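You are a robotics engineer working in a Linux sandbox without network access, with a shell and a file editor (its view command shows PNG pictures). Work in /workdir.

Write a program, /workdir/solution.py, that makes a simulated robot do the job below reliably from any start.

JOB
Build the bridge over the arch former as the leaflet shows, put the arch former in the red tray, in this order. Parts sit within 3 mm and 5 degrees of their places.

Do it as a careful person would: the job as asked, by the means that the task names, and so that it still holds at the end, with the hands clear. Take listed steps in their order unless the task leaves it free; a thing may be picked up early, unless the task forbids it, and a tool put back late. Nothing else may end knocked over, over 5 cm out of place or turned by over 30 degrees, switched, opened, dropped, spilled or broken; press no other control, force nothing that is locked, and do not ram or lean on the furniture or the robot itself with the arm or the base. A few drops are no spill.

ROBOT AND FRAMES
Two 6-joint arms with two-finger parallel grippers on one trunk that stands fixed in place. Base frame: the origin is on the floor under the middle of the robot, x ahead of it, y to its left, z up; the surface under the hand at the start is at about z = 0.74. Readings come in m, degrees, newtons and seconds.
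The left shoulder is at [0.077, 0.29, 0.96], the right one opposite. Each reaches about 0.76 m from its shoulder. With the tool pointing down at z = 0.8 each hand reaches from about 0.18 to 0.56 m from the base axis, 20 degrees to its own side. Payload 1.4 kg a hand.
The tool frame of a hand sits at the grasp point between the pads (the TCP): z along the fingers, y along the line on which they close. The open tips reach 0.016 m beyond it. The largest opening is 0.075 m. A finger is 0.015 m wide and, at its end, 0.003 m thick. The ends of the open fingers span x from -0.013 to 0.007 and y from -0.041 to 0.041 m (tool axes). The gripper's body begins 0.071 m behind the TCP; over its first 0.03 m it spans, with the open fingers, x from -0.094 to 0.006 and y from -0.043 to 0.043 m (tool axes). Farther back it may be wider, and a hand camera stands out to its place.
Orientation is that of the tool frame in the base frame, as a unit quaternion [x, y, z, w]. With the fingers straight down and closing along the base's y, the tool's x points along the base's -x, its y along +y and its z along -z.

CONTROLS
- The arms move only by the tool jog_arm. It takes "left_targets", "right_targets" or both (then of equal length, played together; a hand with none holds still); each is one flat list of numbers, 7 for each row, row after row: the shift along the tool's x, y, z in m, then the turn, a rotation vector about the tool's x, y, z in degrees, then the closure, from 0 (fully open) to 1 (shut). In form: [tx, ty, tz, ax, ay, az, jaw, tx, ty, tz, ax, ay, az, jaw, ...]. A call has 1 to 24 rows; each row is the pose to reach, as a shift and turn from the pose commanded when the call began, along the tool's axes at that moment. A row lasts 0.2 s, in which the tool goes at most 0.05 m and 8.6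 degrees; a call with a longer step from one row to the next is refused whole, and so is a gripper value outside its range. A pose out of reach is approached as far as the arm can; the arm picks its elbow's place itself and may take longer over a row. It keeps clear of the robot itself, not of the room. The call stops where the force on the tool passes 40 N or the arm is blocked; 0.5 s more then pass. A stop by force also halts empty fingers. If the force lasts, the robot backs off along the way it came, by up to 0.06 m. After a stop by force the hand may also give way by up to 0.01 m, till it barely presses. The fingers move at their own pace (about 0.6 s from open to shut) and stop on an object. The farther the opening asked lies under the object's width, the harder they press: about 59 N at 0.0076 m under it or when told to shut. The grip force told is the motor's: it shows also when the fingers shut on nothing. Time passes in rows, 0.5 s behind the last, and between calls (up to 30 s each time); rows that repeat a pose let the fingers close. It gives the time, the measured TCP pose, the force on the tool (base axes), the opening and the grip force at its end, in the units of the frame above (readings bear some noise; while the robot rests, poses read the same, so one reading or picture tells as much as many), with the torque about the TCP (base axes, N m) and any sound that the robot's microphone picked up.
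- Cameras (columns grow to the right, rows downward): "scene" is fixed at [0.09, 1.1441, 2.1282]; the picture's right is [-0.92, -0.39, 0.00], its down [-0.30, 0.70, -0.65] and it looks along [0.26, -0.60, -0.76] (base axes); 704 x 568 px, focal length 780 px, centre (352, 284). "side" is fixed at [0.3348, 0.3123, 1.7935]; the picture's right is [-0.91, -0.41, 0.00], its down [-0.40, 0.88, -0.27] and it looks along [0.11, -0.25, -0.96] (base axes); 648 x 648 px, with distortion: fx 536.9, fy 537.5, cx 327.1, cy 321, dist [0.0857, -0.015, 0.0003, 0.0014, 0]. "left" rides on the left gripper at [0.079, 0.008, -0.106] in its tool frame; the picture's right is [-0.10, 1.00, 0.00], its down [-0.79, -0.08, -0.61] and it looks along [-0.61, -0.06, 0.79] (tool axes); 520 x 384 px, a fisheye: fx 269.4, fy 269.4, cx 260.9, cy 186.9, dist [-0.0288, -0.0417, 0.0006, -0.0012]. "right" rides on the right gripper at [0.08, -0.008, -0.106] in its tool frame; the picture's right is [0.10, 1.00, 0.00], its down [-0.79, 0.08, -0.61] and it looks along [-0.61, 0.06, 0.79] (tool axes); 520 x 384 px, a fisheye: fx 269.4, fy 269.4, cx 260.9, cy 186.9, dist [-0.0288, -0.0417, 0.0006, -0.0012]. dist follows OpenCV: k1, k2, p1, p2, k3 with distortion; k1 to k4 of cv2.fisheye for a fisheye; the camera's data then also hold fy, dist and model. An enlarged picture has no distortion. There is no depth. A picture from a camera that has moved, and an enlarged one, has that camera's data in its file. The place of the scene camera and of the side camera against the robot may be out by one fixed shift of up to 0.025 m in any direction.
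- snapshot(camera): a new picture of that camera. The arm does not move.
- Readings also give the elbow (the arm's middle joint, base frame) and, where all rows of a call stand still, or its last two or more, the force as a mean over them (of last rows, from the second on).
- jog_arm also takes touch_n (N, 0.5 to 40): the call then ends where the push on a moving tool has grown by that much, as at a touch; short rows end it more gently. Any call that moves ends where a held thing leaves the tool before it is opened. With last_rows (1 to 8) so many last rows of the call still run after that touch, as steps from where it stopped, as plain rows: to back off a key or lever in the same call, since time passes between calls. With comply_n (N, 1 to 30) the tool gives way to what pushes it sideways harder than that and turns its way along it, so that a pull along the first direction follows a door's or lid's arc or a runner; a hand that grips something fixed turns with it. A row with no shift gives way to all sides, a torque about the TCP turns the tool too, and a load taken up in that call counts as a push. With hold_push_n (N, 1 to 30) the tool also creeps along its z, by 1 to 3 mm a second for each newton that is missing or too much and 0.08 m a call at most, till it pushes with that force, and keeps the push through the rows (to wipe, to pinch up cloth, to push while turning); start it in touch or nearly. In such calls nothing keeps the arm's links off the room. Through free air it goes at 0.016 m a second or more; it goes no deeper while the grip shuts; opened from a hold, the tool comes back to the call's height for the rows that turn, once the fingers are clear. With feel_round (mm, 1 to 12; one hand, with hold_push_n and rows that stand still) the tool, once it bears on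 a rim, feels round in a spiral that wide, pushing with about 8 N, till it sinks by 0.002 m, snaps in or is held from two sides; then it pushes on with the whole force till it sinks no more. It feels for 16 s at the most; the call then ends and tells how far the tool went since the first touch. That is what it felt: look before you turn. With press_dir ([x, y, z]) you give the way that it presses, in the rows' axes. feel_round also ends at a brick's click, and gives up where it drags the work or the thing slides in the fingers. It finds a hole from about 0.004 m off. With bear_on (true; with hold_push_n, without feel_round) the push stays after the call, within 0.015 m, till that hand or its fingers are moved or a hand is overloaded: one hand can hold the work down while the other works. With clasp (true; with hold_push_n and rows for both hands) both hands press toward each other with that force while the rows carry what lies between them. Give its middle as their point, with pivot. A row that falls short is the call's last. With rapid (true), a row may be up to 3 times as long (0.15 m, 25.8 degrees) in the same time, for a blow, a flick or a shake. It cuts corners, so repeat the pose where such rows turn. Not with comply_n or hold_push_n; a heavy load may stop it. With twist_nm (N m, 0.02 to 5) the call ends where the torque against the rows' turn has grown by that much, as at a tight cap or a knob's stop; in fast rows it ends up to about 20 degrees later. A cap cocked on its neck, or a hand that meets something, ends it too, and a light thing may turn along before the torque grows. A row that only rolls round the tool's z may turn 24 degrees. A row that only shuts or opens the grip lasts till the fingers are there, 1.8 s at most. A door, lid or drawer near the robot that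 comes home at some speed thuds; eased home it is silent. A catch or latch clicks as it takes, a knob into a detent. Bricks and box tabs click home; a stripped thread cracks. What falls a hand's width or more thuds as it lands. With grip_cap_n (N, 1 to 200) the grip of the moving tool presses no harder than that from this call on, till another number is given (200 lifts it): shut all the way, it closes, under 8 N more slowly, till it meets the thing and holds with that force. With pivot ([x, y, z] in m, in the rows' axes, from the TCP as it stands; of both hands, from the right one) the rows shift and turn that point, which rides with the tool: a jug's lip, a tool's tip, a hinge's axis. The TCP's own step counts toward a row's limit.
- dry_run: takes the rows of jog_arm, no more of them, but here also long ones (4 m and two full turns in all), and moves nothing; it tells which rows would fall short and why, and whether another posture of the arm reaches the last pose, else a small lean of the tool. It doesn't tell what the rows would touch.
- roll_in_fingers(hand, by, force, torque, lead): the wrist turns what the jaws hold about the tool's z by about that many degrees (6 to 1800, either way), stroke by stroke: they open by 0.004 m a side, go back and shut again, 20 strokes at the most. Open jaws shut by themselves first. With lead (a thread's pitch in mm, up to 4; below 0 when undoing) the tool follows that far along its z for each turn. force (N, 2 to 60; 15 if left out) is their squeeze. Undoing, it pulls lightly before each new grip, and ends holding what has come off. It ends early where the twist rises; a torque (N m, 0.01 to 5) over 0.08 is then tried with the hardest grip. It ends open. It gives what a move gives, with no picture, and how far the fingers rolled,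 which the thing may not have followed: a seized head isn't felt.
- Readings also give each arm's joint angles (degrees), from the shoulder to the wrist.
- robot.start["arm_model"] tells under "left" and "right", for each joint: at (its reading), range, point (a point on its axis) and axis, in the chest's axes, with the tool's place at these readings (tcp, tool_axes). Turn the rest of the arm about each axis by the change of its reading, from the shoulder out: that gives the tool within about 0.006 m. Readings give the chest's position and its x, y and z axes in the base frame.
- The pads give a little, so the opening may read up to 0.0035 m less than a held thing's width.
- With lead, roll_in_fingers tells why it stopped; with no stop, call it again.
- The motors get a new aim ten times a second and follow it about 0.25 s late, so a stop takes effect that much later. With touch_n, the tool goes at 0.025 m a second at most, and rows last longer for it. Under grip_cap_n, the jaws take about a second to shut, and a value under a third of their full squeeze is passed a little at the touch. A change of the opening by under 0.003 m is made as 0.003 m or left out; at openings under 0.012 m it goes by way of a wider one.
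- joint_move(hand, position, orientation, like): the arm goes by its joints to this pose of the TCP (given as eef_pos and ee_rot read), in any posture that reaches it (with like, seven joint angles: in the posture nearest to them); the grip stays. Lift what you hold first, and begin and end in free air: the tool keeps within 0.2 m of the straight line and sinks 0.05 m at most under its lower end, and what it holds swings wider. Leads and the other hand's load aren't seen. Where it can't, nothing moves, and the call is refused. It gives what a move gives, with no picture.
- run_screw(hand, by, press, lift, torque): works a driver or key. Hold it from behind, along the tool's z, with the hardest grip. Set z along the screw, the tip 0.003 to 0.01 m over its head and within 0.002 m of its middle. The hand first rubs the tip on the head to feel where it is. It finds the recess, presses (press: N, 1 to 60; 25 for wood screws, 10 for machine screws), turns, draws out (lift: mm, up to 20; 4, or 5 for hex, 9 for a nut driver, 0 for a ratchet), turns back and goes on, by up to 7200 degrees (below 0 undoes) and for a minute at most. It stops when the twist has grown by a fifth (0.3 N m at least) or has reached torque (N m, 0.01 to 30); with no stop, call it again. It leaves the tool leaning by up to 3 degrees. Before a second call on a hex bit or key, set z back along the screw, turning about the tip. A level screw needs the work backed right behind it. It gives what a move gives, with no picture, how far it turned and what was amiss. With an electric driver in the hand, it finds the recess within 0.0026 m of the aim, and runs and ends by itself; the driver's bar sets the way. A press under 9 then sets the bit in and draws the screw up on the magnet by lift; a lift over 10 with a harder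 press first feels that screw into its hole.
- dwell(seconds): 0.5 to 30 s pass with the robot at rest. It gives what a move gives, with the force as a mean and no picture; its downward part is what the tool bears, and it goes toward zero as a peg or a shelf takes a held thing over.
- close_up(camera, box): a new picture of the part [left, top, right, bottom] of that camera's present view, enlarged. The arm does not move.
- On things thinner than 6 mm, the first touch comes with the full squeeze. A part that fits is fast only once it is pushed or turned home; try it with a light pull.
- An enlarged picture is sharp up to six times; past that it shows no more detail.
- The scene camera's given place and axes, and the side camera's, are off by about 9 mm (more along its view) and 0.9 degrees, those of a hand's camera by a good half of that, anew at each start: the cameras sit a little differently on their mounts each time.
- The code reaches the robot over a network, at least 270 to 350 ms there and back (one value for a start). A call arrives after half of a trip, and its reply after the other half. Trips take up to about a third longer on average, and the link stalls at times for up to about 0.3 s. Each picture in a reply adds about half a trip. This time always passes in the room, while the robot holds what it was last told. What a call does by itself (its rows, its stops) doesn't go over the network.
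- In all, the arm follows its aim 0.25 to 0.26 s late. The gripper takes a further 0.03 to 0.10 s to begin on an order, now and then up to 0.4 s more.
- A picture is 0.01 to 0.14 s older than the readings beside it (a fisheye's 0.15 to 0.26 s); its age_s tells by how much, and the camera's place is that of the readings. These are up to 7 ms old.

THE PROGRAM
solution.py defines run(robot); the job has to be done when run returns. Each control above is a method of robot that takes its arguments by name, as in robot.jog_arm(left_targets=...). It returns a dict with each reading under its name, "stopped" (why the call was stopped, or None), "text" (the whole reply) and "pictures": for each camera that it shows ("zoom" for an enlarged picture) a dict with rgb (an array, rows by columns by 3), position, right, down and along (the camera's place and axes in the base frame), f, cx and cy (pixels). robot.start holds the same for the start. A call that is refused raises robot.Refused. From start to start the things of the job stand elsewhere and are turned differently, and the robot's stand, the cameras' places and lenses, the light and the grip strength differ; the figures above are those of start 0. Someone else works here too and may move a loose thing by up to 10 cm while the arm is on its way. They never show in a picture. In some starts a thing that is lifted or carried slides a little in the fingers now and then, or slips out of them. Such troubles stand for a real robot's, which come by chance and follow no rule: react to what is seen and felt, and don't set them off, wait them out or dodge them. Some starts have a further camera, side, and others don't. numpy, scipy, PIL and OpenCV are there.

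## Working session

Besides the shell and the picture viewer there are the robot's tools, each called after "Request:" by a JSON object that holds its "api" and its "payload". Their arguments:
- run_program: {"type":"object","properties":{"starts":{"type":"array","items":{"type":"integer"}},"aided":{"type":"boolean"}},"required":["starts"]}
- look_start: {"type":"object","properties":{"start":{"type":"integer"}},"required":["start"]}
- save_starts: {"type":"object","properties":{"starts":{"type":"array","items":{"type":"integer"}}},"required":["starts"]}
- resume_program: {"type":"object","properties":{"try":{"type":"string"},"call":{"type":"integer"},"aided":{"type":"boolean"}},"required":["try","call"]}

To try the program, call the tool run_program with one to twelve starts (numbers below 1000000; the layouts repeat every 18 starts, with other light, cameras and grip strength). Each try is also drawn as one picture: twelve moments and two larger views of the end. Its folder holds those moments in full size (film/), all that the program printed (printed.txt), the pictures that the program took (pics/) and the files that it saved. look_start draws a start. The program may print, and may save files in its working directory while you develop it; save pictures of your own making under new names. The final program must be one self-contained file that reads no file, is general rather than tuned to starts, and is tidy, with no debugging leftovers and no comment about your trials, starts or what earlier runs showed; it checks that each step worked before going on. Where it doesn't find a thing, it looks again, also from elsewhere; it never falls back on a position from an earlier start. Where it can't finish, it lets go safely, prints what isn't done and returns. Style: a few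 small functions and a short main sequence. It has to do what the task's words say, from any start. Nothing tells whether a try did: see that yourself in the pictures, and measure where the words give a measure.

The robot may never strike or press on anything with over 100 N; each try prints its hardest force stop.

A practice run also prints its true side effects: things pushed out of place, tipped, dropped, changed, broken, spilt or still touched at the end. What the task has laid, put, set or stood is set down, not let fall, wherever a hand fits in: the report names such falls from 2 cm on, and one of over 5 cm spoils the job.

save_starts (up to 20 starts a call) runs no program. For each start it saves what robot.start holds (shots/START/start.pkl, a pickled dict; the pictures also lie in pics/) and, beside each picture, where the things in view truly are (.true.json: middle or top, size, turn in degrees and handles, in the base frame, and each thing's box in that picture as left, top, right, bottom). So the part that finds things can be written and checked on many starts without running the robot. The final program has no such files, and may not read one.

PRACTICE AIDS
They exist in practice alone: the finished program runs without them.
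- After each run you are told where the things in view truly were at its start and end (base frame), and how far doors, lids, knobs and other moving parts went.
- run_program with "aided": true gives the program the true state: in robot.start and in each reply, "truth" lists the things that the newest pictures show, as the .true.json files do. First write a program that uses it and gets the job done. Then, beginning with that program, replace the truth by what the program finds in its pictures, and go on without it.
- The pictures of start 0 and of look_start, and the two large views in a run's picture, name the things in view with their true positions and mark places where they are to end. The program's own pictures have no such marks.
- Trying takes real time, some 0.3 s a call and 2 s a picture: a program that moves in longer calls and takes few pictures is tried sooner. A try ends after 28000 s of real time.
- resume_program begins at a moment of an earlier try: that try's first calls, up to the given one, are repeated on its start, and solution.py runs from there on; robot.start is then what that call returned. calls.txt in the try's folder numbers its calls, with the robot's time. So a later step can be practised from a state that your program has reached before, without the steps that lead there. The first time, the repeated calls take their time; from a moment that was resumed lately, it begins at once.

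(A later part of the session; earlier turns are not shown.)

```bash
cd /workdir && cat src/i_find.py; cat main_run.py x_pull.py pullcal.py exp.py lib.py mock.py
```

```text
# ---------------------------------------------------------------- finding things

KIT = {"tray": 1, "deck": 1, "former": 1, "abutment": 2, "pier": 2, "keystone": 1, "stone": 6, "lamp": 1}     # large things first
TRUST = 0.52


def colour_maps(view):
    """Where each of the kit's colours shows, judged against the grey of the table."""
    image = np.log(cv2.GaussianBlur(view.image, (0, 0), 1) + 2)
    pale = image[(np.ptp(image, axis=2) < 0.25) & (image[..., 1] >= np.percentile(image[..., 1], 60))]
    red, green, blue = np.moveaxis(image - (np.median(pale, 0) if len(pale) else 0), -1, 0)
    warm, cool, dark = red - green, blue - green, ndimage.grey_closing(green, 101) - green
    return {"tan": (warm - cool > 0.09) & (warm > -0.02) & (warm < 0.22), "orange": (warm > 0.2) & (cool < -0.4),
            "red": (warm > 0.45) & (cool > -0.4), "grey": (warm - cool < 0.07) & (abs(warm) < 0.12) & (dark > 0.2),
            "slate": (abs(warm) < 0.2) & (abs(cool) < 0.25) & (dark > 0.7), "bottle": (warm < -0.05) & (green < -0.35),
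            "green": warm < -0.08}


def silhouette(view, solids, margin=0):
    mask = np.zeros(view.image.shape[:2], np.uint8)
    for solid in solids:
        pixels, depth = view.project(solid)
        if depth.min() > 0.01:
            cv2.fillConvexPoly(mask, cv2.convexHull(pixels.round().astype(np.int32)), 1)
    return cv2.dilate(mask, np.ones((2 * margin + 1,) * 2, np.uint8)) > 0


class Search:
    """The search for one kind of thing in a wide picture, among the known bodies."""

    UNSEEN = 0.3                 # what a point counts that is covered or outside the picture

    def __init__(self, view, kind, known):
        self.view, self.shape, self.known = view, SHAPES[kind], known
        self.colour = self.shape.solids[0][0]
        self.inside = np.vstack([corners.mean(0) + share * (corners[::len(corners) // 8] - corners.mean(0))
                                 for own, corners in self.shape.solids[:2] if own == self.colour for share in (0.8, 0.45)])
        self.covered = silhouette(view, [solid for body in known for solid in body.solids()
                                         if solid[:, 2].max() > PLATE_Z + 2 * MM or kind == "lamp"], 3)
        self.coloured = np.where(self.covered, self.UNSEEN, colour_maps(view)[self.colour])
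        edges = cv2.Canny(cv2.GaussianBlur(view.image, (0, 0), 1.2).astype(np.uint8), 12, 30)
        self.to_edge = cv2.distanceTransform(255 - edges, cv2.DIST_L2, 3)

    def sample(self, picture, points, beyond):
        u, v = np.moveaxis(self.view.project(points)[0].round().astype(int), -1, 0)
        within = (u >= 0) & (v >= 0) & (u < self.view.size[0]) & (v < self.view.size[1])
        return np.where(within, picture[v * within, u * within], beyond)

    def rim(self, rest):
        """Points along the edges that show from above."""
        shape = self.shape
        upper = (np.maximum(shape.left @ rest[2, :3], shape.right @ rest[2, :3]) > 0.7) & ~shape.smooth
        marks = np.r_[0, np.cumsum(np.linalg.norm(shape.end - shape.start, axis=1)[upper] ** 0.5)]
        ends = np.stack([shape.start[upper], shape.end[upper]], 1).reshape(-1, 3)
        return np.column_stack([np.interp(np.linspace(0, marks[-1], 32), np.repeat(marks, 2)[1:-1], end) for end in ends.T])

    def guesses(self, rest, area, yaws):
        """Poses of the thing, lying as `rest` somewhere in the area (mm), that suit the colours and edges, with their merits."""
        radius = np.ptp(self.shape.body.corners, axis=0).max() / 2 / MM
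        step = np.clip(radius / 9, 3, 7)
        places = shift(*np.meshgrid(np.arange(*area[0], step), np.arange(*area[1], step)))[..., :3, 3].reshape(-1, 3)
        middles = places + apply(rest, self.shape.middle)
        scale = MM * self.view.f / self.view.project(middles)[1]
        likely = (self.sample(self.coloured, middles, 0) == 1) & (self.sample(self.to_edge, middles, 0) < radius * scale)
        places, blur, rim = places[likely, None], step * scale[likely, None], self.rim(rest)
        for T in turn(Z, np.arange(*yaws, step / radius / DEG)) @ rest:
            colour = self.sample(self.coloured, places + apply(T, self.inside), self.UNSEEN).mean(1)
            good = colour > 0.55
            merits = colour[good] + np.exp(-(self.sample(self.to_edge, places[good] + apply(T, rim), 99) / blur[good]) ** 2).mean(1)
            yield pose(places[good, 0][merits > 1.1]) @ T, merits[merits > 1.1]

    def fits(self, ways, spread, count):
        """Fits of the best guesses that differ from each other."""
        poses, merits = map(np.concatenate, zip(*(guess for way in ways for guess in self.guesses(*way))))
        corners = apply(poses, self.inside[:8])
        for _ in range(count):
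            if merits.any():
                best = merits.argmax()
                merits[np.linalg.norm(corners - corners[best], axis=2).max(1) < 14 * MM] = 0
                yield Fit(self.shape, poses[best].copy(), self.view, spread, self.known)

    def evidence(self, T):
        """How well the colour fills the silhouette at T and ends with it, times the share of it that shows; and that share."""
        share = np.mean(self.sample(self.covered, apply(T, self.inside), True) == 0)
        own, others = ([apply(T, corners) for colour, corners in self.shape.solids if (colour == self.colour) == same] for same in (1, 0))
        inside = silhouette(self.view, own) & ~silhouette(self.view, others) & ~self.covered
        ring = silhouette(self.view, own + others, 8) & ~silhouette(self.view, own + others, 2) & ~self.covered
        if not (inside.any() and ring.any()):
            return 0.0, 0.0
        shadows = 0.4 if self.colour == "grey" else 0        # they have the colour of the grey parts
        return share * (self.coloured[inside].mean() - max(0, self.coloured[ring].mean() - shadows)), share


def finds(searches, ways, spread, count):
    """Fits from each picture, the most trusted first; trust needs clear edges there and the right colours in all pictures."""
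    def trust(fit):
        evidence, share = np.sum([search.evidence(fit.T) for search in searches], 0)
        return np.sqrt(fit.score * max(0, evidence) / (share + 0.3))
    return sorted(((trust(fit), fit) for search in searches for fit in search.fits(ways, spread, count)), key=lambda find: -find[0])


def look_over(cell, arm, target, lean=0, yaw=0, roll=0, distance=330):
    """Takes the hand camera to where it sees the target (mm) ahead of the fingers."""
    leans, backs = np.meshgrid(lean + np.arange(-15, 41, 5), np.arange(0, 200, 20))
    R = turn(X, -arm.side * roll) @ turn(Y, -leans.ravel()) @ turn(Z, -arm.side * yaw) @ DOWN
    sight = R[:, :3, :3] @ [-np.sin(18 * DEG), 0, np.cos(18 * DEG)]
    T = shift(-backs.ravel()) @ pose((target - sight * distance) * MM) @ R @ pose(-arm.mount[:3, 3])
    lack = np.maximum.reduce([15 - arm.room(T), 10 - arm.trunk_room(T), 880 - T[:, 2, 3] / MM]).clip(0)
    travel(cell, arm, T[np.argmin(10 * lack + abs(leans.ravel() - lean) + backs.ravel() / 2)])


def wide_view(arm):
    return arm.look(apply(arm.tool @ arm.mount, box((-1, 1), (-1, 1), [1])))


def find_plate(cell, arm):
    for x, y, yaw in ((530, -40, 10), (530, 200, 0), (530, -280, 0), (400, 0, 30), (650, 0, 30)):
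        look_over(cell, arm, (x, y, TABLE_Z / MM), 15, yaw, distance=420)
        way = shift(z=PLATE_Z / MM), ((300, 800), (-500, 500)), (-20, 20)
        for trust, fit in finds([Search(wide_view(arm), "plate", arm.blockers())], [way], (15, 3), 6):
            if trust > 0.3 and fit.score > 0.5:
                note(f"found {trust:.2f}", Part("plate", fit.T), fit)
                return fit
    raise Trouble("the plate does not show")


def calibrate(cell, arm):
    """Learns the camera's place on the hand from the fingers, and the arm's errors from the plate."""
    for opening in (45, OPEN):
        arm.grip(opening)
        view = arm.look(apply(arm.tool, box((-40, 6), (-45, 45), (-25, 16)) * MM))
        view.T = arm.mount
        fit = Fit(finger_outline(arm.width), np.eye(4), view, (np.sqrt(arm.covariance[15, 15]) + 0.3, 0.5))
        trace("finger", round(fit.score, 2))
        if fit.score > 0.5:
            arm.learn_mount(fit)
    fit = find_plate(cell, arm)
    cell.plate = cell.plate or Part("plate", pose([*fit.T[:2, 3], PLATE_Z]))
    arm.learn_landmark(cell.plate.T, fit)
    target, sightings = cell.plate.middle / MM, 0
    for lean, yaw, roll in ((15, 0, 0), (25, 45, 0), (20, 65, 30), (45, 20, -15), (20, -70, 10), (10, -30, -15)):
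        look_over(cell, arm, target, lean, yaw, roll, distance=270)
        fit = best_fit(cell.plate.shape, cell.plate.T, arm.look(cell.plate.body.corners), (4, 1), arm.blockers())
        note("plate", cell.plate, fit)
        if fit.score > 0.38:
            arm.learn_landmark(cell.plate.T, fit)
            sightings += 1
    if sightings < 3:
        raise Trouble(f"the {arm.name} hand's camera does not see the plate well")
    trace("errors", arm.errors, arm.trim(arm.errors))


def ways_to_lie(kind, plate, thorough):
    """Where and how to search for a kind of part: on the table or on the plate; the former also half on both."""
    x, y, _ = plate[:3, 3] / MM
    table, top = ((x - 300, x + 170), (y - 620, y + 620)), ((x - 95, x + 45), (y - 150, y + 150))
    downs = RESTS[kind][:None if thorough else 1]
    tilted = [(0.23 * np.cos(a), 0.23 * np.sin(a), -1) for a in np.arange(0, 360, 45) * DEG] if kind == "former" else []
    return [(shift(z=z / MM) @ resting(kind, down), area, (0, 360 / len(symmetries(kind)) if down is downs[0] else 360))
            for z, area, options in ((TABLE_Z, table, downs + tilted), (PLATE_Z, top, downs)) for down in options]


def identify(cell, views, thorough):
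    """Fills the cell's list of parts from wide pictures; gives the kinds of which some are missing."""
    cell.parts = [part for part in cell.parts if part.site is not None]
    for kind, count in KIT.items():
        ways, spread = ways_to_lie(kind, cell.plate.T, thorough), (5, 5) if kind == "former" else LYING
        wanted = count - len(cell.of_kind(kind))
        searches = [Search(view, kind, hand + cell.bodies()) for view, hand in views if wanted]
        for trust, fit in finds(searches, ways, spread, 2 * wanted + 3):
            part, eye = Part(kind, fit.T), fit.view.T[:3, 3]
            seen_already = any(other.body.hides((2 * part.middle - eye)[None], eye)[0] for other in cell.of_kind(kind))
            overlaps = any(part.body.gap(other.body) < -5 for other in cell.parts)
            if trust > TRUST and len(cell.of_kind(kind)) < count and not seen_already and not overlaps:
                note(f"found {trust:.2f}", part, fit)
                cell.parts.append(part)
            elif not seen_already and not overlaps:
                trace("runner-up", kind, f"{trust:.2f}")
                break
    return [kind for kind, count in KIT.items() if len(cell.of_kind(kind)) < count]


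def survey(cell):
    """Finds the tray and all parts that are not built in; looks again from elsewhere while some are missing."""
    views = []
    for stations in ([(-200, 130, 0, 0), (-20, 130, 15, 0), (-20, 390, 15, 0), (-200, 390, 0, 0)],
                     [(-170, 20, 0, -40), (60, 60, 30, 30), (60, 300, 20, -30), (-60, 520, 5, 30), (-200, 500, 0, -50), (-170, 260, 0, 50)]):
        for arm in cell.arms:
            for x, y, lean, yaw in stations:
                look_over(cell, arm, cell.plate.T[:3, 3] / MM + [x, y * arm.side, -16], lean, yaw)
                views.append((wide_view(arm), arm.blockers()))
            park(cell, arm)
        missing = identify(cell, views, thorough=False) and identify(cell, views, thorough=True)
        if not missing:
            return
        trace("MISSING", missing)
    raise Trouble(f"not found: {', '.join(missing)}")
import sys;sys.path.insert(0,'/workdir')
import exp
from exp import *
def run(robot):
    try:
        R=json.load(open('/workdir/resume.json')).get(str(START)) if robot.start.get('time_s',0)>1 else None
        cell=restored(robot,'/workdir/runs/'+R) if R else started(robot)
        do_job(cell)
        trace('END',[label(p) for p in misfits(cell)],f'real {time.time()-exp.spy.t0:.0f} cpu {time.process_time():.0f}')
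        for cam in ('scene',):
            exp.spy.snapshot(camera=cam);truth(cell)
    except (Exception,Done): trace('CRASH',traceback.format_exc())
import sys;sys.path.insert(0,'/workdir')
import exp
from exp import *
def xs(cell,arm,tag):
    v=arm.look(apply(cell.plate.T,box((-60,0),(-90,90),(0,90))*MM))
    P=shift(PL[START%18][0]-5,PL[START%18][1],756);o=[]
    for t in exp.spy.truth:
        if 'centre' in t and KIND.get(t['name']) in('stone','keystone','former'):
            c=(np.array(t['centre'])-P[:3,3])*1000;o.append((c[1] if 'former' not in t['name'] else -999,f"{c[0]+32.3*('former' in t['name']):.0f}/{c[2]:.0f}"+(f"(y{c[1]:.0f} t{t['tilt']:.1f} w{t['yaw']:.1f})" if 'former' in t['name'] else '')))
    print(tag,*[x for _,x in sorted(o)],'lag',between(arm.aim,arm.read),'w',round(arm.width,1))
def pull(cell,cap=5,dz=0,pitch=0,steps=(3,6,10,15,20,26,32,45,60),pace=2,dy=0,fast=0):
    former,tray=cell.of_kind('former')[0],cell.of_kind('tray')[0]
    inside = turn(Z, np.arange(0, 360, 10)) @ shift(16, 0, 4)
    spare = (np.array([91, 76]) - abs(apply(inside, former.shape.body.corners)[..., :2]).max(1) / MM).min(1)
    move = plan(cell, [former], tray.T @ inside[spare > 4], 0.4 * np.clip(10 - spare[spare > 4], 0, None))
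    arm=move.arm;print(describe(move),move.grasp[:3,3]*1000)
    arm.opening = move.opening
    travel(cell, arm, backed(move.tool, 50))
    for distance in (16, 0):
        find_again(cell, arm, former)
        arm.move(backed(move.tool, distance), pace=8 if distance else 4)
    arm.grip(0,touching=True,grip_cap_n=cap)
    xs(cell,arm,'shut');print('force',exp.spy.last.get(arm.name+'_grasp_force'))
    start=arm.true_pose(arm.aim,arm.errors)
    for x,dy,dz,fast in steps:
        T=shift(-x,dy,dz)@start
        if fast:arm.play(np.repeat(frames(arm.side,arm.joints(T))[-1][None],3,0),arm.opening,touching=True,rapid=True)
        else:arm.move(T,pace=pace,touching=True)
        xs(cell,arm,f'{x} {dy} {dz} {fast}')
def run(robot):
    R=json.load(open('/workdir/resume.json'))[str(START)]
    cell=restored(robot,'/workdir/runs/'+R['snap'])
    try:pull(cell,**R['args'])
    except (Exception,Done):print(traceback.format_exc())
import sys;sys.path.insert(0,'/workdir')
from exp import *
import glob
ims=[]
for run in('026_start109','028_start109'):
    d='/workdir/runs/'+run;z=iter(sorted(glob.glob(d+'/pics/*zoom.png'),key=lambda f:int(os.path.basename(f).split('_')[0])))
    c=restored(None,'/workdir/runs/025_start109/snaps/466.pkl');a=c.arms[1];fo=c.of_kind('former')[0];ks=c.of_kind('keystone')[0];k0=0;K0=ks.T
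    for p in c.parts:
        if p.kind=='lamp':p.T=shift(z=.7)@p.T
    for i,(n,k,r) in enumerate(records(d)):
        if 'zoom' in r['pictures']:
            f=next(z);p=r['pictures']['zoom'];p['rgb']=cv2.imread(f)[...,::-1];a.read=picture_pose(p)@inv(a.given_mount);a.width=w;v=View(p,a.tool@a.mount)
            if w>.024e3:continue
            k0+=1
            if k0==1:held=inv(a.tool)@fo.T
            if run[:3]=='028' and k0>7:break
            fo.T=a.tool@held;crown=[p for p in c.built() if p.kind=='former' or 'stone' in p.kind and p.site.rank>6]
            sh=Shape([(col,apply(inv(c.plate.T)@p.T,cs)/MM) for p in [c.plate]+c.built() if p not in crown for col,cs in p.shape.solids],c.plate.shape.lines)
            fb=best_fit(sh,c.plate.T,v,(2,.5),a.blockers()+[p.body for p in crown]);seen=fb.T@inv(c.plate.T)
            ff=best_fit(fo.shape,fo.T,v,(1.5,1),a.blockers()+[b.at(seen) for b in c.bodies(without=fo)]);held=inv(a.tool)@ff.T;fo.T=inv(seen)@ff.T
            fk=Fit(ks.shape,seen@ks.T,v,(4,.5,.4,.3,.3,.3),a.blockers()+[b.at(seen) for b in c.bodies(without=ks)]);ks.T=moved(K0,between(K0,inv(seen)@fk.T)[:3]*X)
            T=r['truth']['things'] if isinstance(r['truth'],dict) else r['truth'];tr={t['name']:np.array(t['centre'])*1000-[530,50,756] for t in T if 'centre' in t}
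            print(f"{fb.score:.2f} {fb.count} {ff.score:.2f}",between(c.plate.T,fo.T).round(1),'true',tr['arch former'][:2]+[32,0],f'key {fk.score:.2f} {fk.count}',between(c.place(ks.site),inv(seen)@fk.T)[:3].round(1),'true',tr['keystone'][0])
            if k0 in(2,6,8):ims.append(draw(v,[(sh,fb.T),(fo.shape,ff.T),(ks.shape,fk.T)],a.blockers()))
        else:w=r.get('right_grip_width',.075)*1000
sheet(ims[:3],'/tmp/s.png',3,520)
import glob as _g
for _f in sorted(_g.glob('/workdir/src/[a-z]_*.py')): exec(compile(open(_f).read(),_f,'exec'))
import pickle,time,json,os,sys,builtins,traceback
from sheet import sheet
from lib import layout,draw,KIND
np.set_printoptions(precision=2,suppress=True,linewidth=200)
PL={0:(585,50),1:(535,50),2:(535,-200),3:(535,50),4:(535,50),5:(635,0),6:(635,50),7:(635,50),8:(585,-50),9:(485,0),10:(535,0),11:(585,-50),12:(535,0),13:(585,-50),14:(585,-50),15:(585,50),16:(535,100),17:(535,0)}
START=int(os.getcwd().split('start')[-1].split('_')[0]) if 'start' in os.getcwd() else 0
_log=open('log.txt','w') if 'runs' in os.getcwd() else sys.stdout
LIMIT=900
class Done(BaseException):pass
def records(d):
    f=open(d+'/rec.pkl','rb')
    while True:
        try:yield pickle.load(f)
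        except EOFError:return
class Replay:
    class Refused(Exception):pass
    def __init__(s,run,upto=10**9):
        global START
        s.d=_g.glob(f'/workdir/runs/{run}*')[0];s.it=records(s.d);s.start=next(s.it)[2];s.z=iter(sorted(_g.glob(s.d+'/pics/*zoom.png'),key=lambda f:int(os.path.basename(f).split('_')[0])));s.left=upto
        START=int(s.d.split('start')[-1])
    def __getattr__(s,n):
        def f(**k):
            s.left-=1;m,k0,r=next(s.it,(None,)*3);s.asked=(n,k)
            if m!=n or s.left<0:raise Done(f'{n} asked, {m} recorded')
            if 'zoom' in r['pictures']:r['pictures']['zoom']['rgb']=cv2.imread(next(s.z))[...,::-1]
            return r
        return f
class Spy:
    def __init__(s,robot):s.r=robot;s.start=robot.start;s.last=None;s.Refused=robot.Refused;s.n=0;s.t=0;s.truth=None;s.t0=time.time();s.rec=None if isinstance(robot,Replay) else open('rec.pkl','wb');s.keep('start',{},robot.start)
    def keep(s,n,k,r):
        if s.rec:pickle.dump((n,k,{**r,'pictures':{c:{a:b for a,b in p.items() if a!='rgb'} for c,p in r.get('pictures',{}).items()}}),s.rec);s.rec.flush()
    def __getattr__(s,n):
        def f(**k):
            s.last=getattr(s.r,n)(**k);s.n+=1;s.keep(n,k,s.last);s.t=s.last.get('time_s',s.t)
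            if s.last.get('pictures') and s.last.get('truth'):s.truth=s.last['truth']['things'] if isinstance(s.last['truth'],dict) else s.last['truth']
            if s.n>LIMIT:raise Done('too many calls')
            if s.last['stopped'] or 'out of reach' in s.last['text']:trace('STOP',[l for l in s.last['text'].split('\n') if not l.startswith(('left_','right_','chest'))])
            return s.last
        return f
spy=None;N=[0];LAST={};FITS='fits' if 'runs' in os.getcwd() else '/workdir/runs/replay/fits'
def trace(*a):
    if a[0]=='MOVE':a+=(f'real {time.time()-spy.t0:.0f} cpu {time.process_time():.0f} sim {spy.t:.0f}',)
    builtins.print(f'[{spy.n if spy else 0}]',*a,file=_log,flush=True)
def note(tag,part,fit):
    os.makedirs(FITS,exist_ok=True);N[0]+=1;LAST[N[0]]=fit;LAST.pop(N[0]-12,0)
    im=draw(fit.view,[(fit.shape,fit.T)],fit.blockers);cv2.putText(im,f'{N[0]} {tag} {part.kind} {fit.score:.2f}',(5,im.shape[0]-8),0,.7,(255,255,0),2)
    cv2.imwrite(f'{FITS}/{N[0]:03d}.jpg',im[...,::-1])
    trace(f'   #{N[0]}',tag,part.kind,f'{fit.score:.2f}',fit.count,between(fit.guess,fit.T))
def label(p):return p.kind[:4]+(str(p.site.rank) if p.site else '')
def keep(cell):
    if 'runs' not in os.getcwd():return
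    os.makedirs('snaps',exist_ok=True);P=cell.parts
    A=[{**{k:v for k,v in a.__dict__.items() if k not in('robot','part','lens')},'lens':{k:v for k,v in a.lens.items() if k!='rgb'}} for a in cell.arms]
    pickle.dump((A,cell.plate.T,[(p.kind,p.T,p.site and p.site.rank,p.touch_ups) for p in P]),open(f'snaps/{spy.n}.pkl','wb'))
def restored(robot,f):
    global spy
    A,P,parts=pickle.load(open(f,'rb'));c=Cell.__new__(Cell);c.arms=[];c.plate=Part('plate',P);c.parts=[]
    if robot:spy=Spy(robot);spy.n=int(os.path.basename(f)[:-4])
    for d in A:a=Arm.__new__(Arm);a.__dict__.update(d);a.robot=spy;a.part=None;c.arms.append(a)
    for k,T,r,n in parts:p=Part(k,T);p.site=None if r is None else SITES[r];p.touch_ups=n;c.parts.append(p)
    return c
BBOX={'former':(-32.3,0,30.3),'abutment':(0,0,23.8),'stone':(0,0,13.2),'keystone':(0,0,13.2),'pier':(0,0,32.2),'deck':(0,0,9.3),'lamp':(0,0,30.5)}
def truth(cell,things=None):
    things=things or spy.truth
    if not things:return
    P=shift(PL[START%18][0]-5,PL[START%18][1],756);o=[]
    for t in things:
        if 'centre' not in t or KIND.get(t['name'],'tray')=='tray':continue
        k=KIND[t['name']];d,s=min(((np.array(t['centre'])*1000-apply(P@s.T,np.array(BBOX[k])*MM)*1000,s) for s in SITES if s.kind==k),key=lambda e:np.linalg.norm(e[0]))
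        if np.linalg.norm(d)<30:o.append((s.rank,f"{k[0]}{s.rank}({d[0]:.0f},{d[1]:.1f},{d[2]:.1f} y{t['yaw']:.0f} t{t['tilt']:.0f})"))
    trace('TRUTH',*[x for _,x in sorted(o)])
def describe(m):
    T=m.goal@m.grasp
    return f"{m.arm.name} {m.part.kind} w{m.width:.0f} twist {m.twist} from {m.part.T[:2,3]*1000} to {m.goal[:3,3]*1000} last={m.last} tilt {np.degrees(np.arcsin(abs(m.goal[2,0]))):.0f} lean {'u' if T[2,0]>0 else 'd'}{np.degrees(np.arccos(-T[2,2])):.0f}"
def seeded(robot):
    global spy
    spy=Spy(robot);cell=Cell(spy)
    P=shift(*PL[START%18],756)@shift(-5)
    for a in cell.arms:park(cell,a)
    for a in cell.arms:
        for w in(75,45):
            a.grip(w);sh=finger_outline(a.width)
            v=a.look(apply(a.tool,box((-40,6),(-45,45),(-25,16))*MM));v.T=a.mount
            f=Fit(sh,np.eye(4),v,(np.sqrt(a.covariance[15,15])+.3,.5));a.learn_mount(f);trace('finger',round(f.score,2),a.errors[15:])
        a.grip(75)
        for i,(dx,dy,z,lean,yaw,roll) in enumerate([(-130,0,180,15,0,0),(-110,30,160,25,-40,0),(-70,-20,150,20,-60,30),(-110,0,150,40,-20,-15),(-80,60,160,20,70,10)]):
            for back in range(0,200,10):
                T=P@shift(dx-back,dy*a.side,z)@turn(X,-a.side*roll)@turn(Y,-lean)@turn(Z,-a.side*yaw)@DOWN
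                if a.room(T)>8:break
            a.follow([a.joints(T)])
            v=a.look(apply(P,box((-95,45),(-150,150),[0])*MM))
            f=Fit(SHAPES['plate'],P,v,(20,4) if i==0 else (6,1.5),a.blockers());trace('plate',round(f.score,2),f.count,between(P,f.T))
            if f.score>.5:a.learn_landmark(P,f)
        trace(a.errors);park(cell,a)
    cell.plate=Part('plate',P);cell.parts=[Part(k,T) for k,T,_ in layout(START)]
    return cell
def started(robot):
    global spy
    spy=Spy(robot);cell=Cell(spy)
    for a in cell.arms:calibrate(cell,a)
    survey(cell)
    b=np.mean([a.errors[:3] for a in cell.arms],0);b[2]=0;L=layout(START);o=[]
    for p in cell.parts:
        d,g=min((apart(T@S,moved(p.T,-b)) for k,T,_ in L if k==p.kind for S in symmetries(k)),key=lambda e:e[0]+e[1]);o.append(f'{p.kind[:4]} {d:.0f}/{g:.0f}')
    trace('SURVEY plate',(cell.plate.T[:2,3]/MM-b[:2]).round(),'trim',*[a.trim(a.errors).round() for a in cell.arms],*o)
    pickle.dump(([a.errors for a in cell.arms],cell.plate.T,[(p.kind,p.T) for p in cell.parts]),open(f'/workdir/cells/{START%18}.pkl','wb'))
    return cell
# dev: loads the src modules into this namespace
import glob as _g
for _f in sorted(_g.glob('/workdir/src/[a-z]_*.py')): exec(compile(open(_f).read(),_f,'exec'))
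import pickle,time,json,os,sys
from sheet import sheet
np.set_printoptions(precision=2,suppress=True,linewidth=200)
def draw(v,items,blockers=(),gain=1.3):
    im=np.clip(v.image*gain,0,255).astype('u1')
    for sh,T in items:
        for p in edge_points(sh,T,v,list(blockers),6)[0]:cv2.circle(im,(int(round(p[0]*8)),int(round(p[1]*8))),7,(0,255,255),-1,cv2.LINE_AA,3)
    return im
KIND={'abutment block':'abutment','arch stone':'stone','keystone':'keystone','bridge pier':'pier','road deck':'deck','model lamp post':'lamp','arch former':'former','red tray':'tray'}
def true_T(t):
    k=KIND[t['name']];c=np.array(t['centre'])
    if k=='former': return pose([c[0],c[1],c[2]-.0305])@turn(Z,t['yaw']+90)@shift(32)
    return pose([c[0],c[1],t['foot_top_z'][0]])@turn(Z,t['yaw']-(0 if k=='tray' else 90))
def layout(s):
    T={}
    for f in _g.glob(f'/workdir/shots/{s%18}/pics/*.true.json'):
        for t in json.load(open(f))['things']:
            if 'centre' in t: T[(t['name'],tuple(t['centre']))]=t
    return [(KIND[k[0]],true_T(T[k]),T[k]) for k in sorted(T)]
# offline smoke test: perfect arms, fits return their guess (plus injected errors)
import exp,sys
from exp import *
L=int(sys.argv[1]);exp.START=L;inject=sys.argv[2:] 
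st=pickle.load(open(f'shots/{L}/start.pkl','rb'))
class Robot:
    class Refused(Exception):pass
    def __init__(s):
        s.start=st;s.T={n:pose(st[n+'_eef_pos'],Rotation.from_quat(st[n+'_ee_rot']).as_matrix()) for n in('left','right')};s.w={'left':75,'right':75}
        s.m={n:inv(s.T[n])@picture_pose(st['pictures'][n]) for n in s.T};s.hold=0;s.rows=0;s.pics=0
    def reply(s,pic=None,key=None):
        r={'stopped':None,'text':'','pictures':{},'time_s':s.rows*.2}
        for n,T in s.T.items():r.update({n+'_eef_pos':T[:3,3],n+'_ee_rot':Rotation.from_matrix(T[:3,:3]).as_quat(),n+'_grip_width':s.w[n]/1000})
        if pic:
            C=s.T[pic]@s.m[pic];s.pics+=1;r['pictures'][key]=dict(rgb=np.zeros((520,520,3)),f=600,cx=260,cy=260,position=C[:3,3],right=C[:3,0],down=C[:3,1],along=C[:3,2])
        return r
    def dwell(s,**k):return s.reply()
    def snapshot(s,camera):return s.reply(camera,camera)
    def close_up(s,camera,box):return s.reply(camera,'zoom')
    def jog_arm(s,**k):
        for n in s.T:
            if n+'_targets' in k:
                R=np.reshape(k[n+'_targets'],(-1,7));assert len(R)<=24 and np.isfinite(R).all();s.rows+=len(R)
                P=moved(np.eye(4),R[:,:6]/[MM,MM,MM,1,1,1]);d,a=apart(np.concatenate([[np.eye(4)],P[:-1]]),P);assert d.max()<50 and a.max()<8.6,(d,a)
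                s.T[n]=s.T[n]@P[-1];s.w[n]=75*(1-R[-1,6])
                if R[-1,6]==1:s.w[n]=s.hold
        return s.reply()
robot=Robot();exp.spy=Spy.__new__(Spy);exp.spy.__dict__.update(r=robot,start=st,n=0,t=0,rec=None,truth=None,t0=time.time(),last=None)
class F:
    def __init__(s,shape,guess,view,spread,blockers=()):
        s.T=s.guess=guess;s.score=.8;s.count=100;s.view=view;s.information=np.eye(6);s.shape=shape
        if np.allclose(np.resize(spread,6),SEATED) and shape in(SHAPES['stone'],SHAPES['keystone']) and inject and np.random.rand()<.3:
            s.T=moved(guess,[[2.5,0,0,0,0,0],[-2.5,0,0,0,0,0],[0,0,3,0,4,0],[0,8,3,0,0,20]][np.random.randint(int(inject[0]))])
        if np.allclose(np.resize(spread,2),(1.5,1.5)) and len(inject)>1 and np.random.rand()<.05:raise Trouble('injected')
np.random.seed(1);exp.Fit=F;exp.note=lambda *a:None;exp.survey=lambda c:None
co=exp.close_on
def close_on(cell,move):robot.hold=move.width;return co(cell,move)
exp.close_on=close_on
pr=exp.press
def press(cell,part):robot.hold=0;return pr(cell,part)
exp.press=press
tr=exp.trace;exp.trace=lambda *a:tr(*a) if a[0] in('MOVE','TROUBLE','NUDGE','PRESS','REPICK','LAG','  goal') else None
e,P,parts=pickle.load(open(f'/workdir/cells/{L}.pkl','rb'))
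c=Cell(exp.spy);c.plate=Part('plate',P);c.parts=[Part(k,T) for k,T in parts]
for a,x in zip(c.arms,e):a.errors=x
do_job(c);print('calls',exp.spy.n,'pics',robot.pics,'rows',robot.rows,'cpu',time.process_time(),in_tray(c))
```

```bash
cd /workdir && export OMP_NUM_THREADS=1 OPENBLAS_NUM_THREADS=1 && sed -i 's/;k0=0;K0=ks.T/;k0=0;K0=ks.T;w=75/' pullcal.py && python3 pullcal.py
```

```text
0.63 595 0.71 [ 0.1  0.5 -0.4 -0.2  0.5 -0.4] true [-1.  1.] key 0.00 8 [-1.4 -0.  -0. ] true -1.0
0.64 590 0.76 [-0.4  0.2 -0.4 -0.1  0.6 -0.2] true [-2.  0.] key 0.00 9 [-1.4 -0.  -0. ] true -1.0
0.64 595 0.67 [-0.5  0.3 -0.3 -0.1  0.6 -0.1] true [-2.  0.] key 0.00 9 [-1.4  0.  -0. ] true -1.0
0.64 577 0.77 [-3.2  0.1 -0.2 -0.1  0.5 -0.1] true [-4.  0.] key 0.00 9 [-1.4  0.  -0. ] true -1.0
0.66 563 0.81 [-6.5 -0.9 -0.1 -0.   0.5 -0. ] true [-7. -1.] key 0.00 9 [-1.4 -0.  -0. ] true -2.0
0.66 549 0.77 [-10.1  -1.3   0.   -0.    0.4  -0.1] true [-11.  -1.] key 0.00 9 [-1.4  0.   0. ] true -3.0
0.68 521 0.74 [-16.2  -1.3   0.    0.    0.4  -0.2] true [-17.  -1.] key 0.00 9 [-1.4  0.   0. ] true -6.0
0.66 509 0.72 [-22.3  -1.5   0.1  -0.    0.4  -0.1] true [-23.  -1.] key 0.74 22 [-1.4  0.1  0.1] true -7.0
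0.66 508 0.73 [-22.3  -1.5   0.2   0.    0.4  -0.1] true [-23.  -1.] key 0.00 2 [-1.4  0.  -0. ] true -7.0
0.67 501 0.71 [-27.3  -1.5   0.2   0.    0.3  -0.1] true [-28.  -2.] key 0.55 23 [-1.4  0.   0.1] true -8.0
0.68 474 0.70 [-41.6  -1.4   0.3  -0.    0.1  -0.1] true [-42.  -2.] key 0.00 13 [-1.4 -0.   0. ] true -10.0
0.67 474 0.71 [-41.6  -1.4   0.4  -0.   -0.6  -0.1] true [-42.  -2.] key 0.00 3 [-1.4  0.   0. ] true -10.0
0.69 417 0.70 [-55.7  -1.7   0.4  -0.   -0.4  -0.1] true [-56.  -2.] key 0.00 7 [-1.4  0.   0. ] true -11.0
0.68 418 0.69 [-55.7  -1.7   0.4  -0.   -0.3  -0.1] true [-56.  -2.] key 0.00 8 [-1.4 -0.  -0. ] true -11.0
0.64 586 0.72 [-0.3  0.4 -0.3 -0.2  0.6 -0.5] true [-1.  1.] key 0.00 8 [-1.4  0.   0. ] true -1.0
0.64 597 0.67 [-0.1  0.6 -0.3 -0.1  0.6 -0.4] true [-1.  1.] key 0.00 8 [-1.4  0.  -0. ] true -1.0
0.69 497 0.73 [-27.9  -0.9   0.2  -0.    0.   -0.2] true [-29.  -1.] key 0.00 2 [-1.4  0.   0. ] true -2.0
0.68 496 0.73 [-27.9  -0.9   0.3   0.   -0.   -0.2] true [-29.  -1.] key 0.00 2 [-1.4  0.   0. ] true -2.0
0.63 606 0.72 [-0.4  1.5 -0.6 -0.1  1.  -0.3] true [-1.  2.] key 0.00 7 [-1.4  0.  -0. ] true 0.0
0.64 606 0.71 [-0.3  1.5 -0.6 -0.1  1.  -0.3] true [-1.  2.] key 0.00 7 [-1.4  0.   0. ] true 0.0
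0.68 490 0.71 [-31.6  -1.6  -0.   -0.    0.8   0. ] true [-32.  -2.] key 0.50 23 [-1.3  0.   0.1] true -22.0
```

View /workdir/start0/pics/000_scene.png

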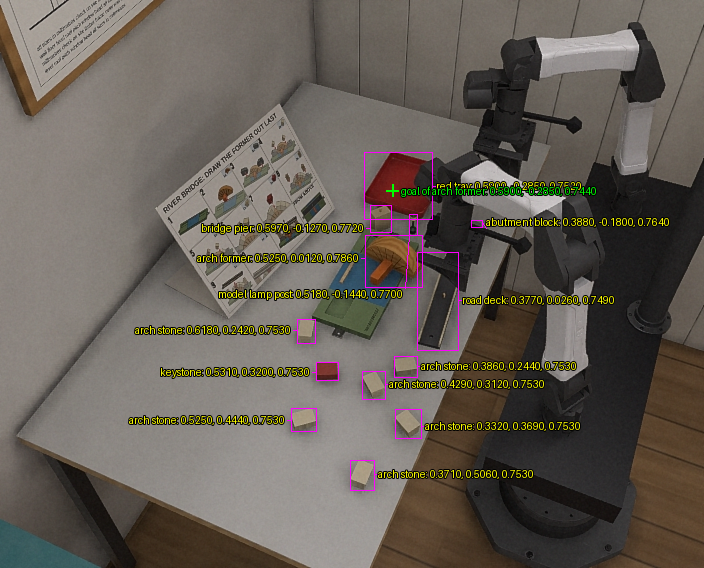

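View /tmp/s.png

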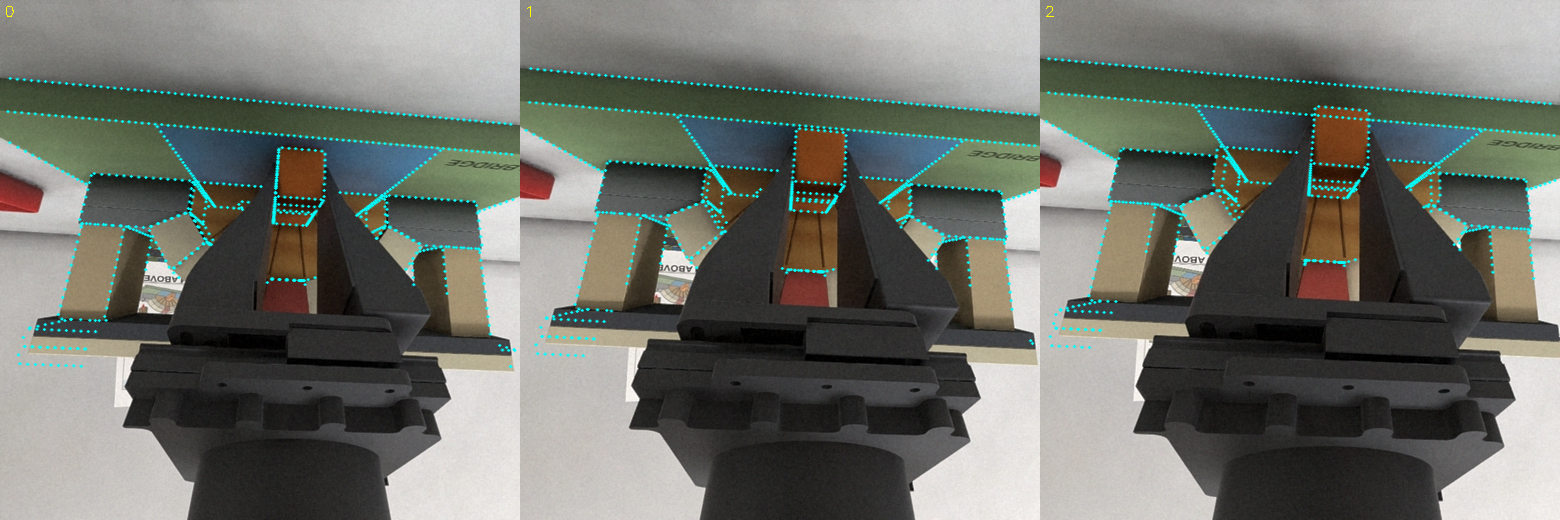

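```bash
cd /workdir && tail -n 8 runs/027_start109/printed.txt | cut -c1-200; for s in 108 109 110 111 113 114 115 116 117 119; do echo == $s; grep -E "STOP|TROUBLE" runs/025_start$s/log.txt | cut -c1-260 | head -12; done
```

```text
right former w22 twist 0 from [535.74  24.64] to [ 548.77 -299.55  743.29] last=True tilt 0 lean d36 [-83.02   0.    22.77]
shut -1/30(y1 t0.0 w-90.0) -1/39 0/57 1/69 -1/74 0/69 -1/58 0/39 lag [ 1.35  0.77  0.47  0.09 -0.33 -0.16] w 21.8
force None
55 -56/30(y1 t0.0 w-90.0) -1/39 0/57 1/70 -1/74 0/69 -1/58 0/39 lag [ 2.74  0.56  1.2   0.23 -0.75 -0.17] w 21.8
== 108
[160] STOP ['time_s: 370.7', "left joints allow a turn about the tool's z of: [100.0, -140.0]", 'stopped in row 6 (left hand): the held thing left the tool; the commanded pose is now the measured one']
[160] TROUBLE the left arm was stopped on its way: stopped in row 6 (left hand): the held thing left the tool; the commanded pose is now the measured one
[263] STOP ['time_s: 621.6', "left joints allow a turn about the tool's z of: [10.0, -10.0]", 'stopped in row 9 (left hand): the held thing left the tool; the commanded pose is now the measured one']
[269] TROUBLE the stone is not where it was seen
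[343] TROUBLE the stone is not where it was seen
[375] TROUBLE the stone is not where it was seen
[406] TROUBLE the stone is not where it was seen
[484] TROUBLE the stone is not where it was seen
[540] TROUBLE not found: stone
== 109
[92] TROUBLE the abutment is not where it was seen
== 110
[170] TROUBLE the stone is not where it was seen
[515] TROUBLE the tray is not where it was seen
[526] TROUBLE the bridge does not show where it stood
[532] TROUBLE the bridge does not show where it stood
[539] TROUBLE the bridge does not show where it stood
[546] TROUBLE the bridge does not show where it stood
[553] TROUBLE the bridge does not show where it stood
[560] TROUBLE the bridge does not show where it stood
== 111
== 113
[225] STOP ['time_s: 533.2', "right joints allow a turn about the tool's z of: [10.0, -40.0]", 'stopped in row 4 (right hand): the held thing left the tool; the commanded pose is now the measured one']
[328] TROUBLE the bridge does not show where it stood
[590] TROUBLE the bridge does not show where it stood
[670] TROUBLE the pier does not show at its place
[722] TROUBLE no grasp takes the pier there
[753] TROUBLE the pier is not where it was seen
[795] TROUBLE the pier is not where it was seen
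[836] TROUBLE the pier is not where it was seen
== 114
== 115
[68] TROUBLE the fingers met something on their way to the former
[155] STOP ['time_s: 370.6', "left joints allow a turn about the tool's z of: [50.0, -20.0]", 'stopped in row 8 (left hand): the held thing left the tool; the commanded pose is now the measured one']
[155] TROUBLE the left arm was stopped on its way: stopped in row 8 (left hand): the held thing left the tool; the commanded pose is now the measured one
[209] STOP ['time_s: 537.1', "left joints allow a turn about the tool's z of: [100.0, -140.0]", 'stopped in row 4 (left hand): the held thing left the tool; the commanded pose is now the measured one']
[209] TROUBLE the left arm was stopped on its way: stopped in row 4 (left hand): the held thing left the tool; the commanded pose is now the measured one
[397] STOP ['time_s: 1023.9', "right joints allow a turn about the tool's z of: [40.0, -190.0]", 'heard: thud', 'stopped in row 7 (right hand): the held thing left the tool; the commanded pose is now the measured one']
[397] TROUBLE the right arm was stopped on its way: stopped in row 7 (right hand): the held thing left the tool; the commanded pose is now the measured one
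[454] TROUBLE not found: stone
[511] TROUBLE not found: stone
[570] TROUBLE not found: stone
== 116
[117] TROUBLE the abutment is not where it was seen
== 117
[219] STOP ['time_s: 506.5', "left joints allow a turn about the tool's z of: [150.0, -90.0]", 'heard: thud', 'stopped in row 6 (left hand): the held thing left the tool; the commanded pose is now the measured one']
[219] TROUBLE the left arm was stopped on its way: stopped in row 6 (left hand): the held thing left the tool; the commanded pose is now the measured one
[446] TROUBLE the fingers met something on their way to the deck
[500] TROUBLE not found: deck
[515] TROUBLE the keystone does not show at its place
[526] TROUBLE the bridge does not show where it stood
[536] TROUBLE the bridge does not show where it stood
[557] TROUBLE the stone does not show at its place
[629] TROUBLE not found: deck, keystone, stone
== 119
[99] TROUBLE the abutment is not where it was seen
[487] TROUBLE the deck does not go in
```

```bash
cd /workdir && cat stats.py lg.sh f.sh; ls runs/025_start115; grep -E "TRUTH" runs/025_start109/log.txt | tail -5 | cut -c1-420
```

```text
import re,glob,sys,numpy as np
def arr(l):return np.array(re.findall(r'-?\d+\.?\d*(?:e-?\d+)?',l[l.index('[',2):l.index(']',l.index('[',2))]),float)
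rows=[]
for d in sorted(sum((glob.glob(f'/workdir/runs/{r}*') for r in sys.argv[2:]),[])):
    cur=None
    for l in open(d+'/log.txt'):
        if ' MOVE ' in l:cur=dict(run=d[-3:],arm=l.split()[2][0],kind=l.split()[3],w=l.split()[4],n=0)
        elif cur is None:continue
        elif '  goal' in l:cur['goal']=arr(l)
        elif 'end miss' in l:cur['end']=arr(l);cur['n']+=1;cur['proud']=float(l.split()[-1])
        elif 'SITS' in l and 'end' in cur and 'sits' not in cur:cur['sits']=arr(l);cur['rank']=int(re.search(r'SITS \D+(\d+)',l)[1])
        elif 'TRUTH' in l and 'sits' in cur:
            m=re.search(r' [a-z]%d\(([^ ]+) y(\S+) t(\d+)'%cur['rank'],l)
            if m:cur['true']=np.array(m[1].split(','),float);cur['yaw']=(float(m[2])%180)-90;rows.append(cur)
            cur=None
        elif 'TROUBLE' in l:cur=None
R=[r for r in rows if re.search(sys.argv[1],r['kind'])]
for r in R:r['tilt']=np.hypot(*r['goal'][3:5]) if abs(r['goal'][5])<90 else -1
for r in sorted(R,key=lambda r:(round(r['tilt']),r['rank'])):
    if r['tilt']>1 or abs(r['true'][0])>1 or r['n']>1 or abs(r['goal'][2])>1 or abs(r['yaw'])>1:print(r['run'],r['arm'],r['w'],r['rank'],f"t{r['tilt']:.0f} dz{r['goal'][2]:.0f} n{r['n']} end",r['end'][[0,2]].round(1),'sits',r['sits'][0].round(1),'true',r['true'][0],r['yaw'])
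F=[r for r in R if r['tilt']<=1];print(len(F),'flat: true x',np.mean([r['true'][0] for r in F]).round(2),np.std([r['true'][0] for r in F]).round(2),'vision err',np.mean([r['sits'][0]-r['true'][0] for r in R]).round(2),np.std([r['sits'][0]-r['true'][0] for r in R]).round(2))
#!/bin/bash
# lg.sh RUN [pattern]: log without chatter
awk '/MOVE/{p=1} p' /workdir/runs/$1*/log.txt | grep -v -e restless -e '\^\^' -e '~~' | grep -E "${2:-.}" | sed -E 's/ +/ /g'
#!/bin/bash
# f.sh RUN from to [regex]
cd /workdir; ./lg.sh $1 | awk -v a=$2 -v b=$3 '{n=substr($1,2,length($1)-2)+0} n>=a&&n<=b' | grep -v -e LAG -e found -e runner -e settle | sed -E 's/ y-?9[01] t[0-9]+\)/)/g; s/ real .*//' | grep -E "${4:-.}" | cut -c1-${W:-135}
calls.txt
film
film.png
fits
log.txt
pics
printed.txt
rec.pkl
snaps
solution.py
[466] TRUTH f0(-1,1.0,-0.3 y-90 t0) a1(0,0.7,0.2 y90 t0) a2(0,-0.7,0.2 y-90 t0) s3(-1,-0.2,0.9 y90 t54) s4(0,1.2,0.9 y-90 t54) s5(0,-0.3,-0.2 y90 t36) s6(-1,0.3,0.8 y-90 t36) s7(1,0.7,-0.5 y-90 t18) s8(0,0.3,-0.5 y-90 t18) k9(-1,0.0,0.3 y-90 t0) p10(1,1.0,0.6 y90 t0) p11(0,0.0,0.6 y-90 t0) d12(1,1.0,-0.1 y90 t0) l13(1,1.0,0.7 y107 t0)
[491] TRUTH a1(0,0.7,0.2 y90 t0) a2(0,-0.7,0.2 y-90 t0) s3(-6,-1.2,0.9 y91 t54) p10(1,1.0,0.6 y90 t0) p11(0,0.0,0.6 y-90 t0) d12(1,1.0,-0.1 y90 t0) l13(1,1.0,0.7 y107 t0)
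[493] TRUTH a1(0,0.7,0.2 y90 t0) a2(0,-0.7,0.2 y-90 t0) s3(-6,-1.2,0.9 y91 t54) p10(1,1.0,0.6 y90 t0) p11(0,0.0,0.6 y-90 t0) d12(1,1.0,-0.1 y90 t0) l13(1,1.0,0.7 y107 t0)
[495] TRUTH a1(0,0.7,0.2 y90 t0) a2(0,-0.7,0.2 y-90 t0) s3(-6,-1.2,0.9 y91 t54) p10(1,1.0,0.6 y90 t0) p11(0,0.0,0.6 y-90 t0) d12(1,1.0,-0.1 y90 t0) l13(1,1.0,0.7 y107 t0)
[497] TRUTH a1(0,0.7,0.2 y90 t0) a2(0,-0.7,0.2 y-90 t0) s3(-6,-1.2,0.9 y91 t54) p10(1,1.0,0.6 y90 t0) p11(0,0.0,0.6 y-90 t0) d12(1,1.0,-0.1 y90 t0) l13(1,1.0,0.7 y107 t0)
```

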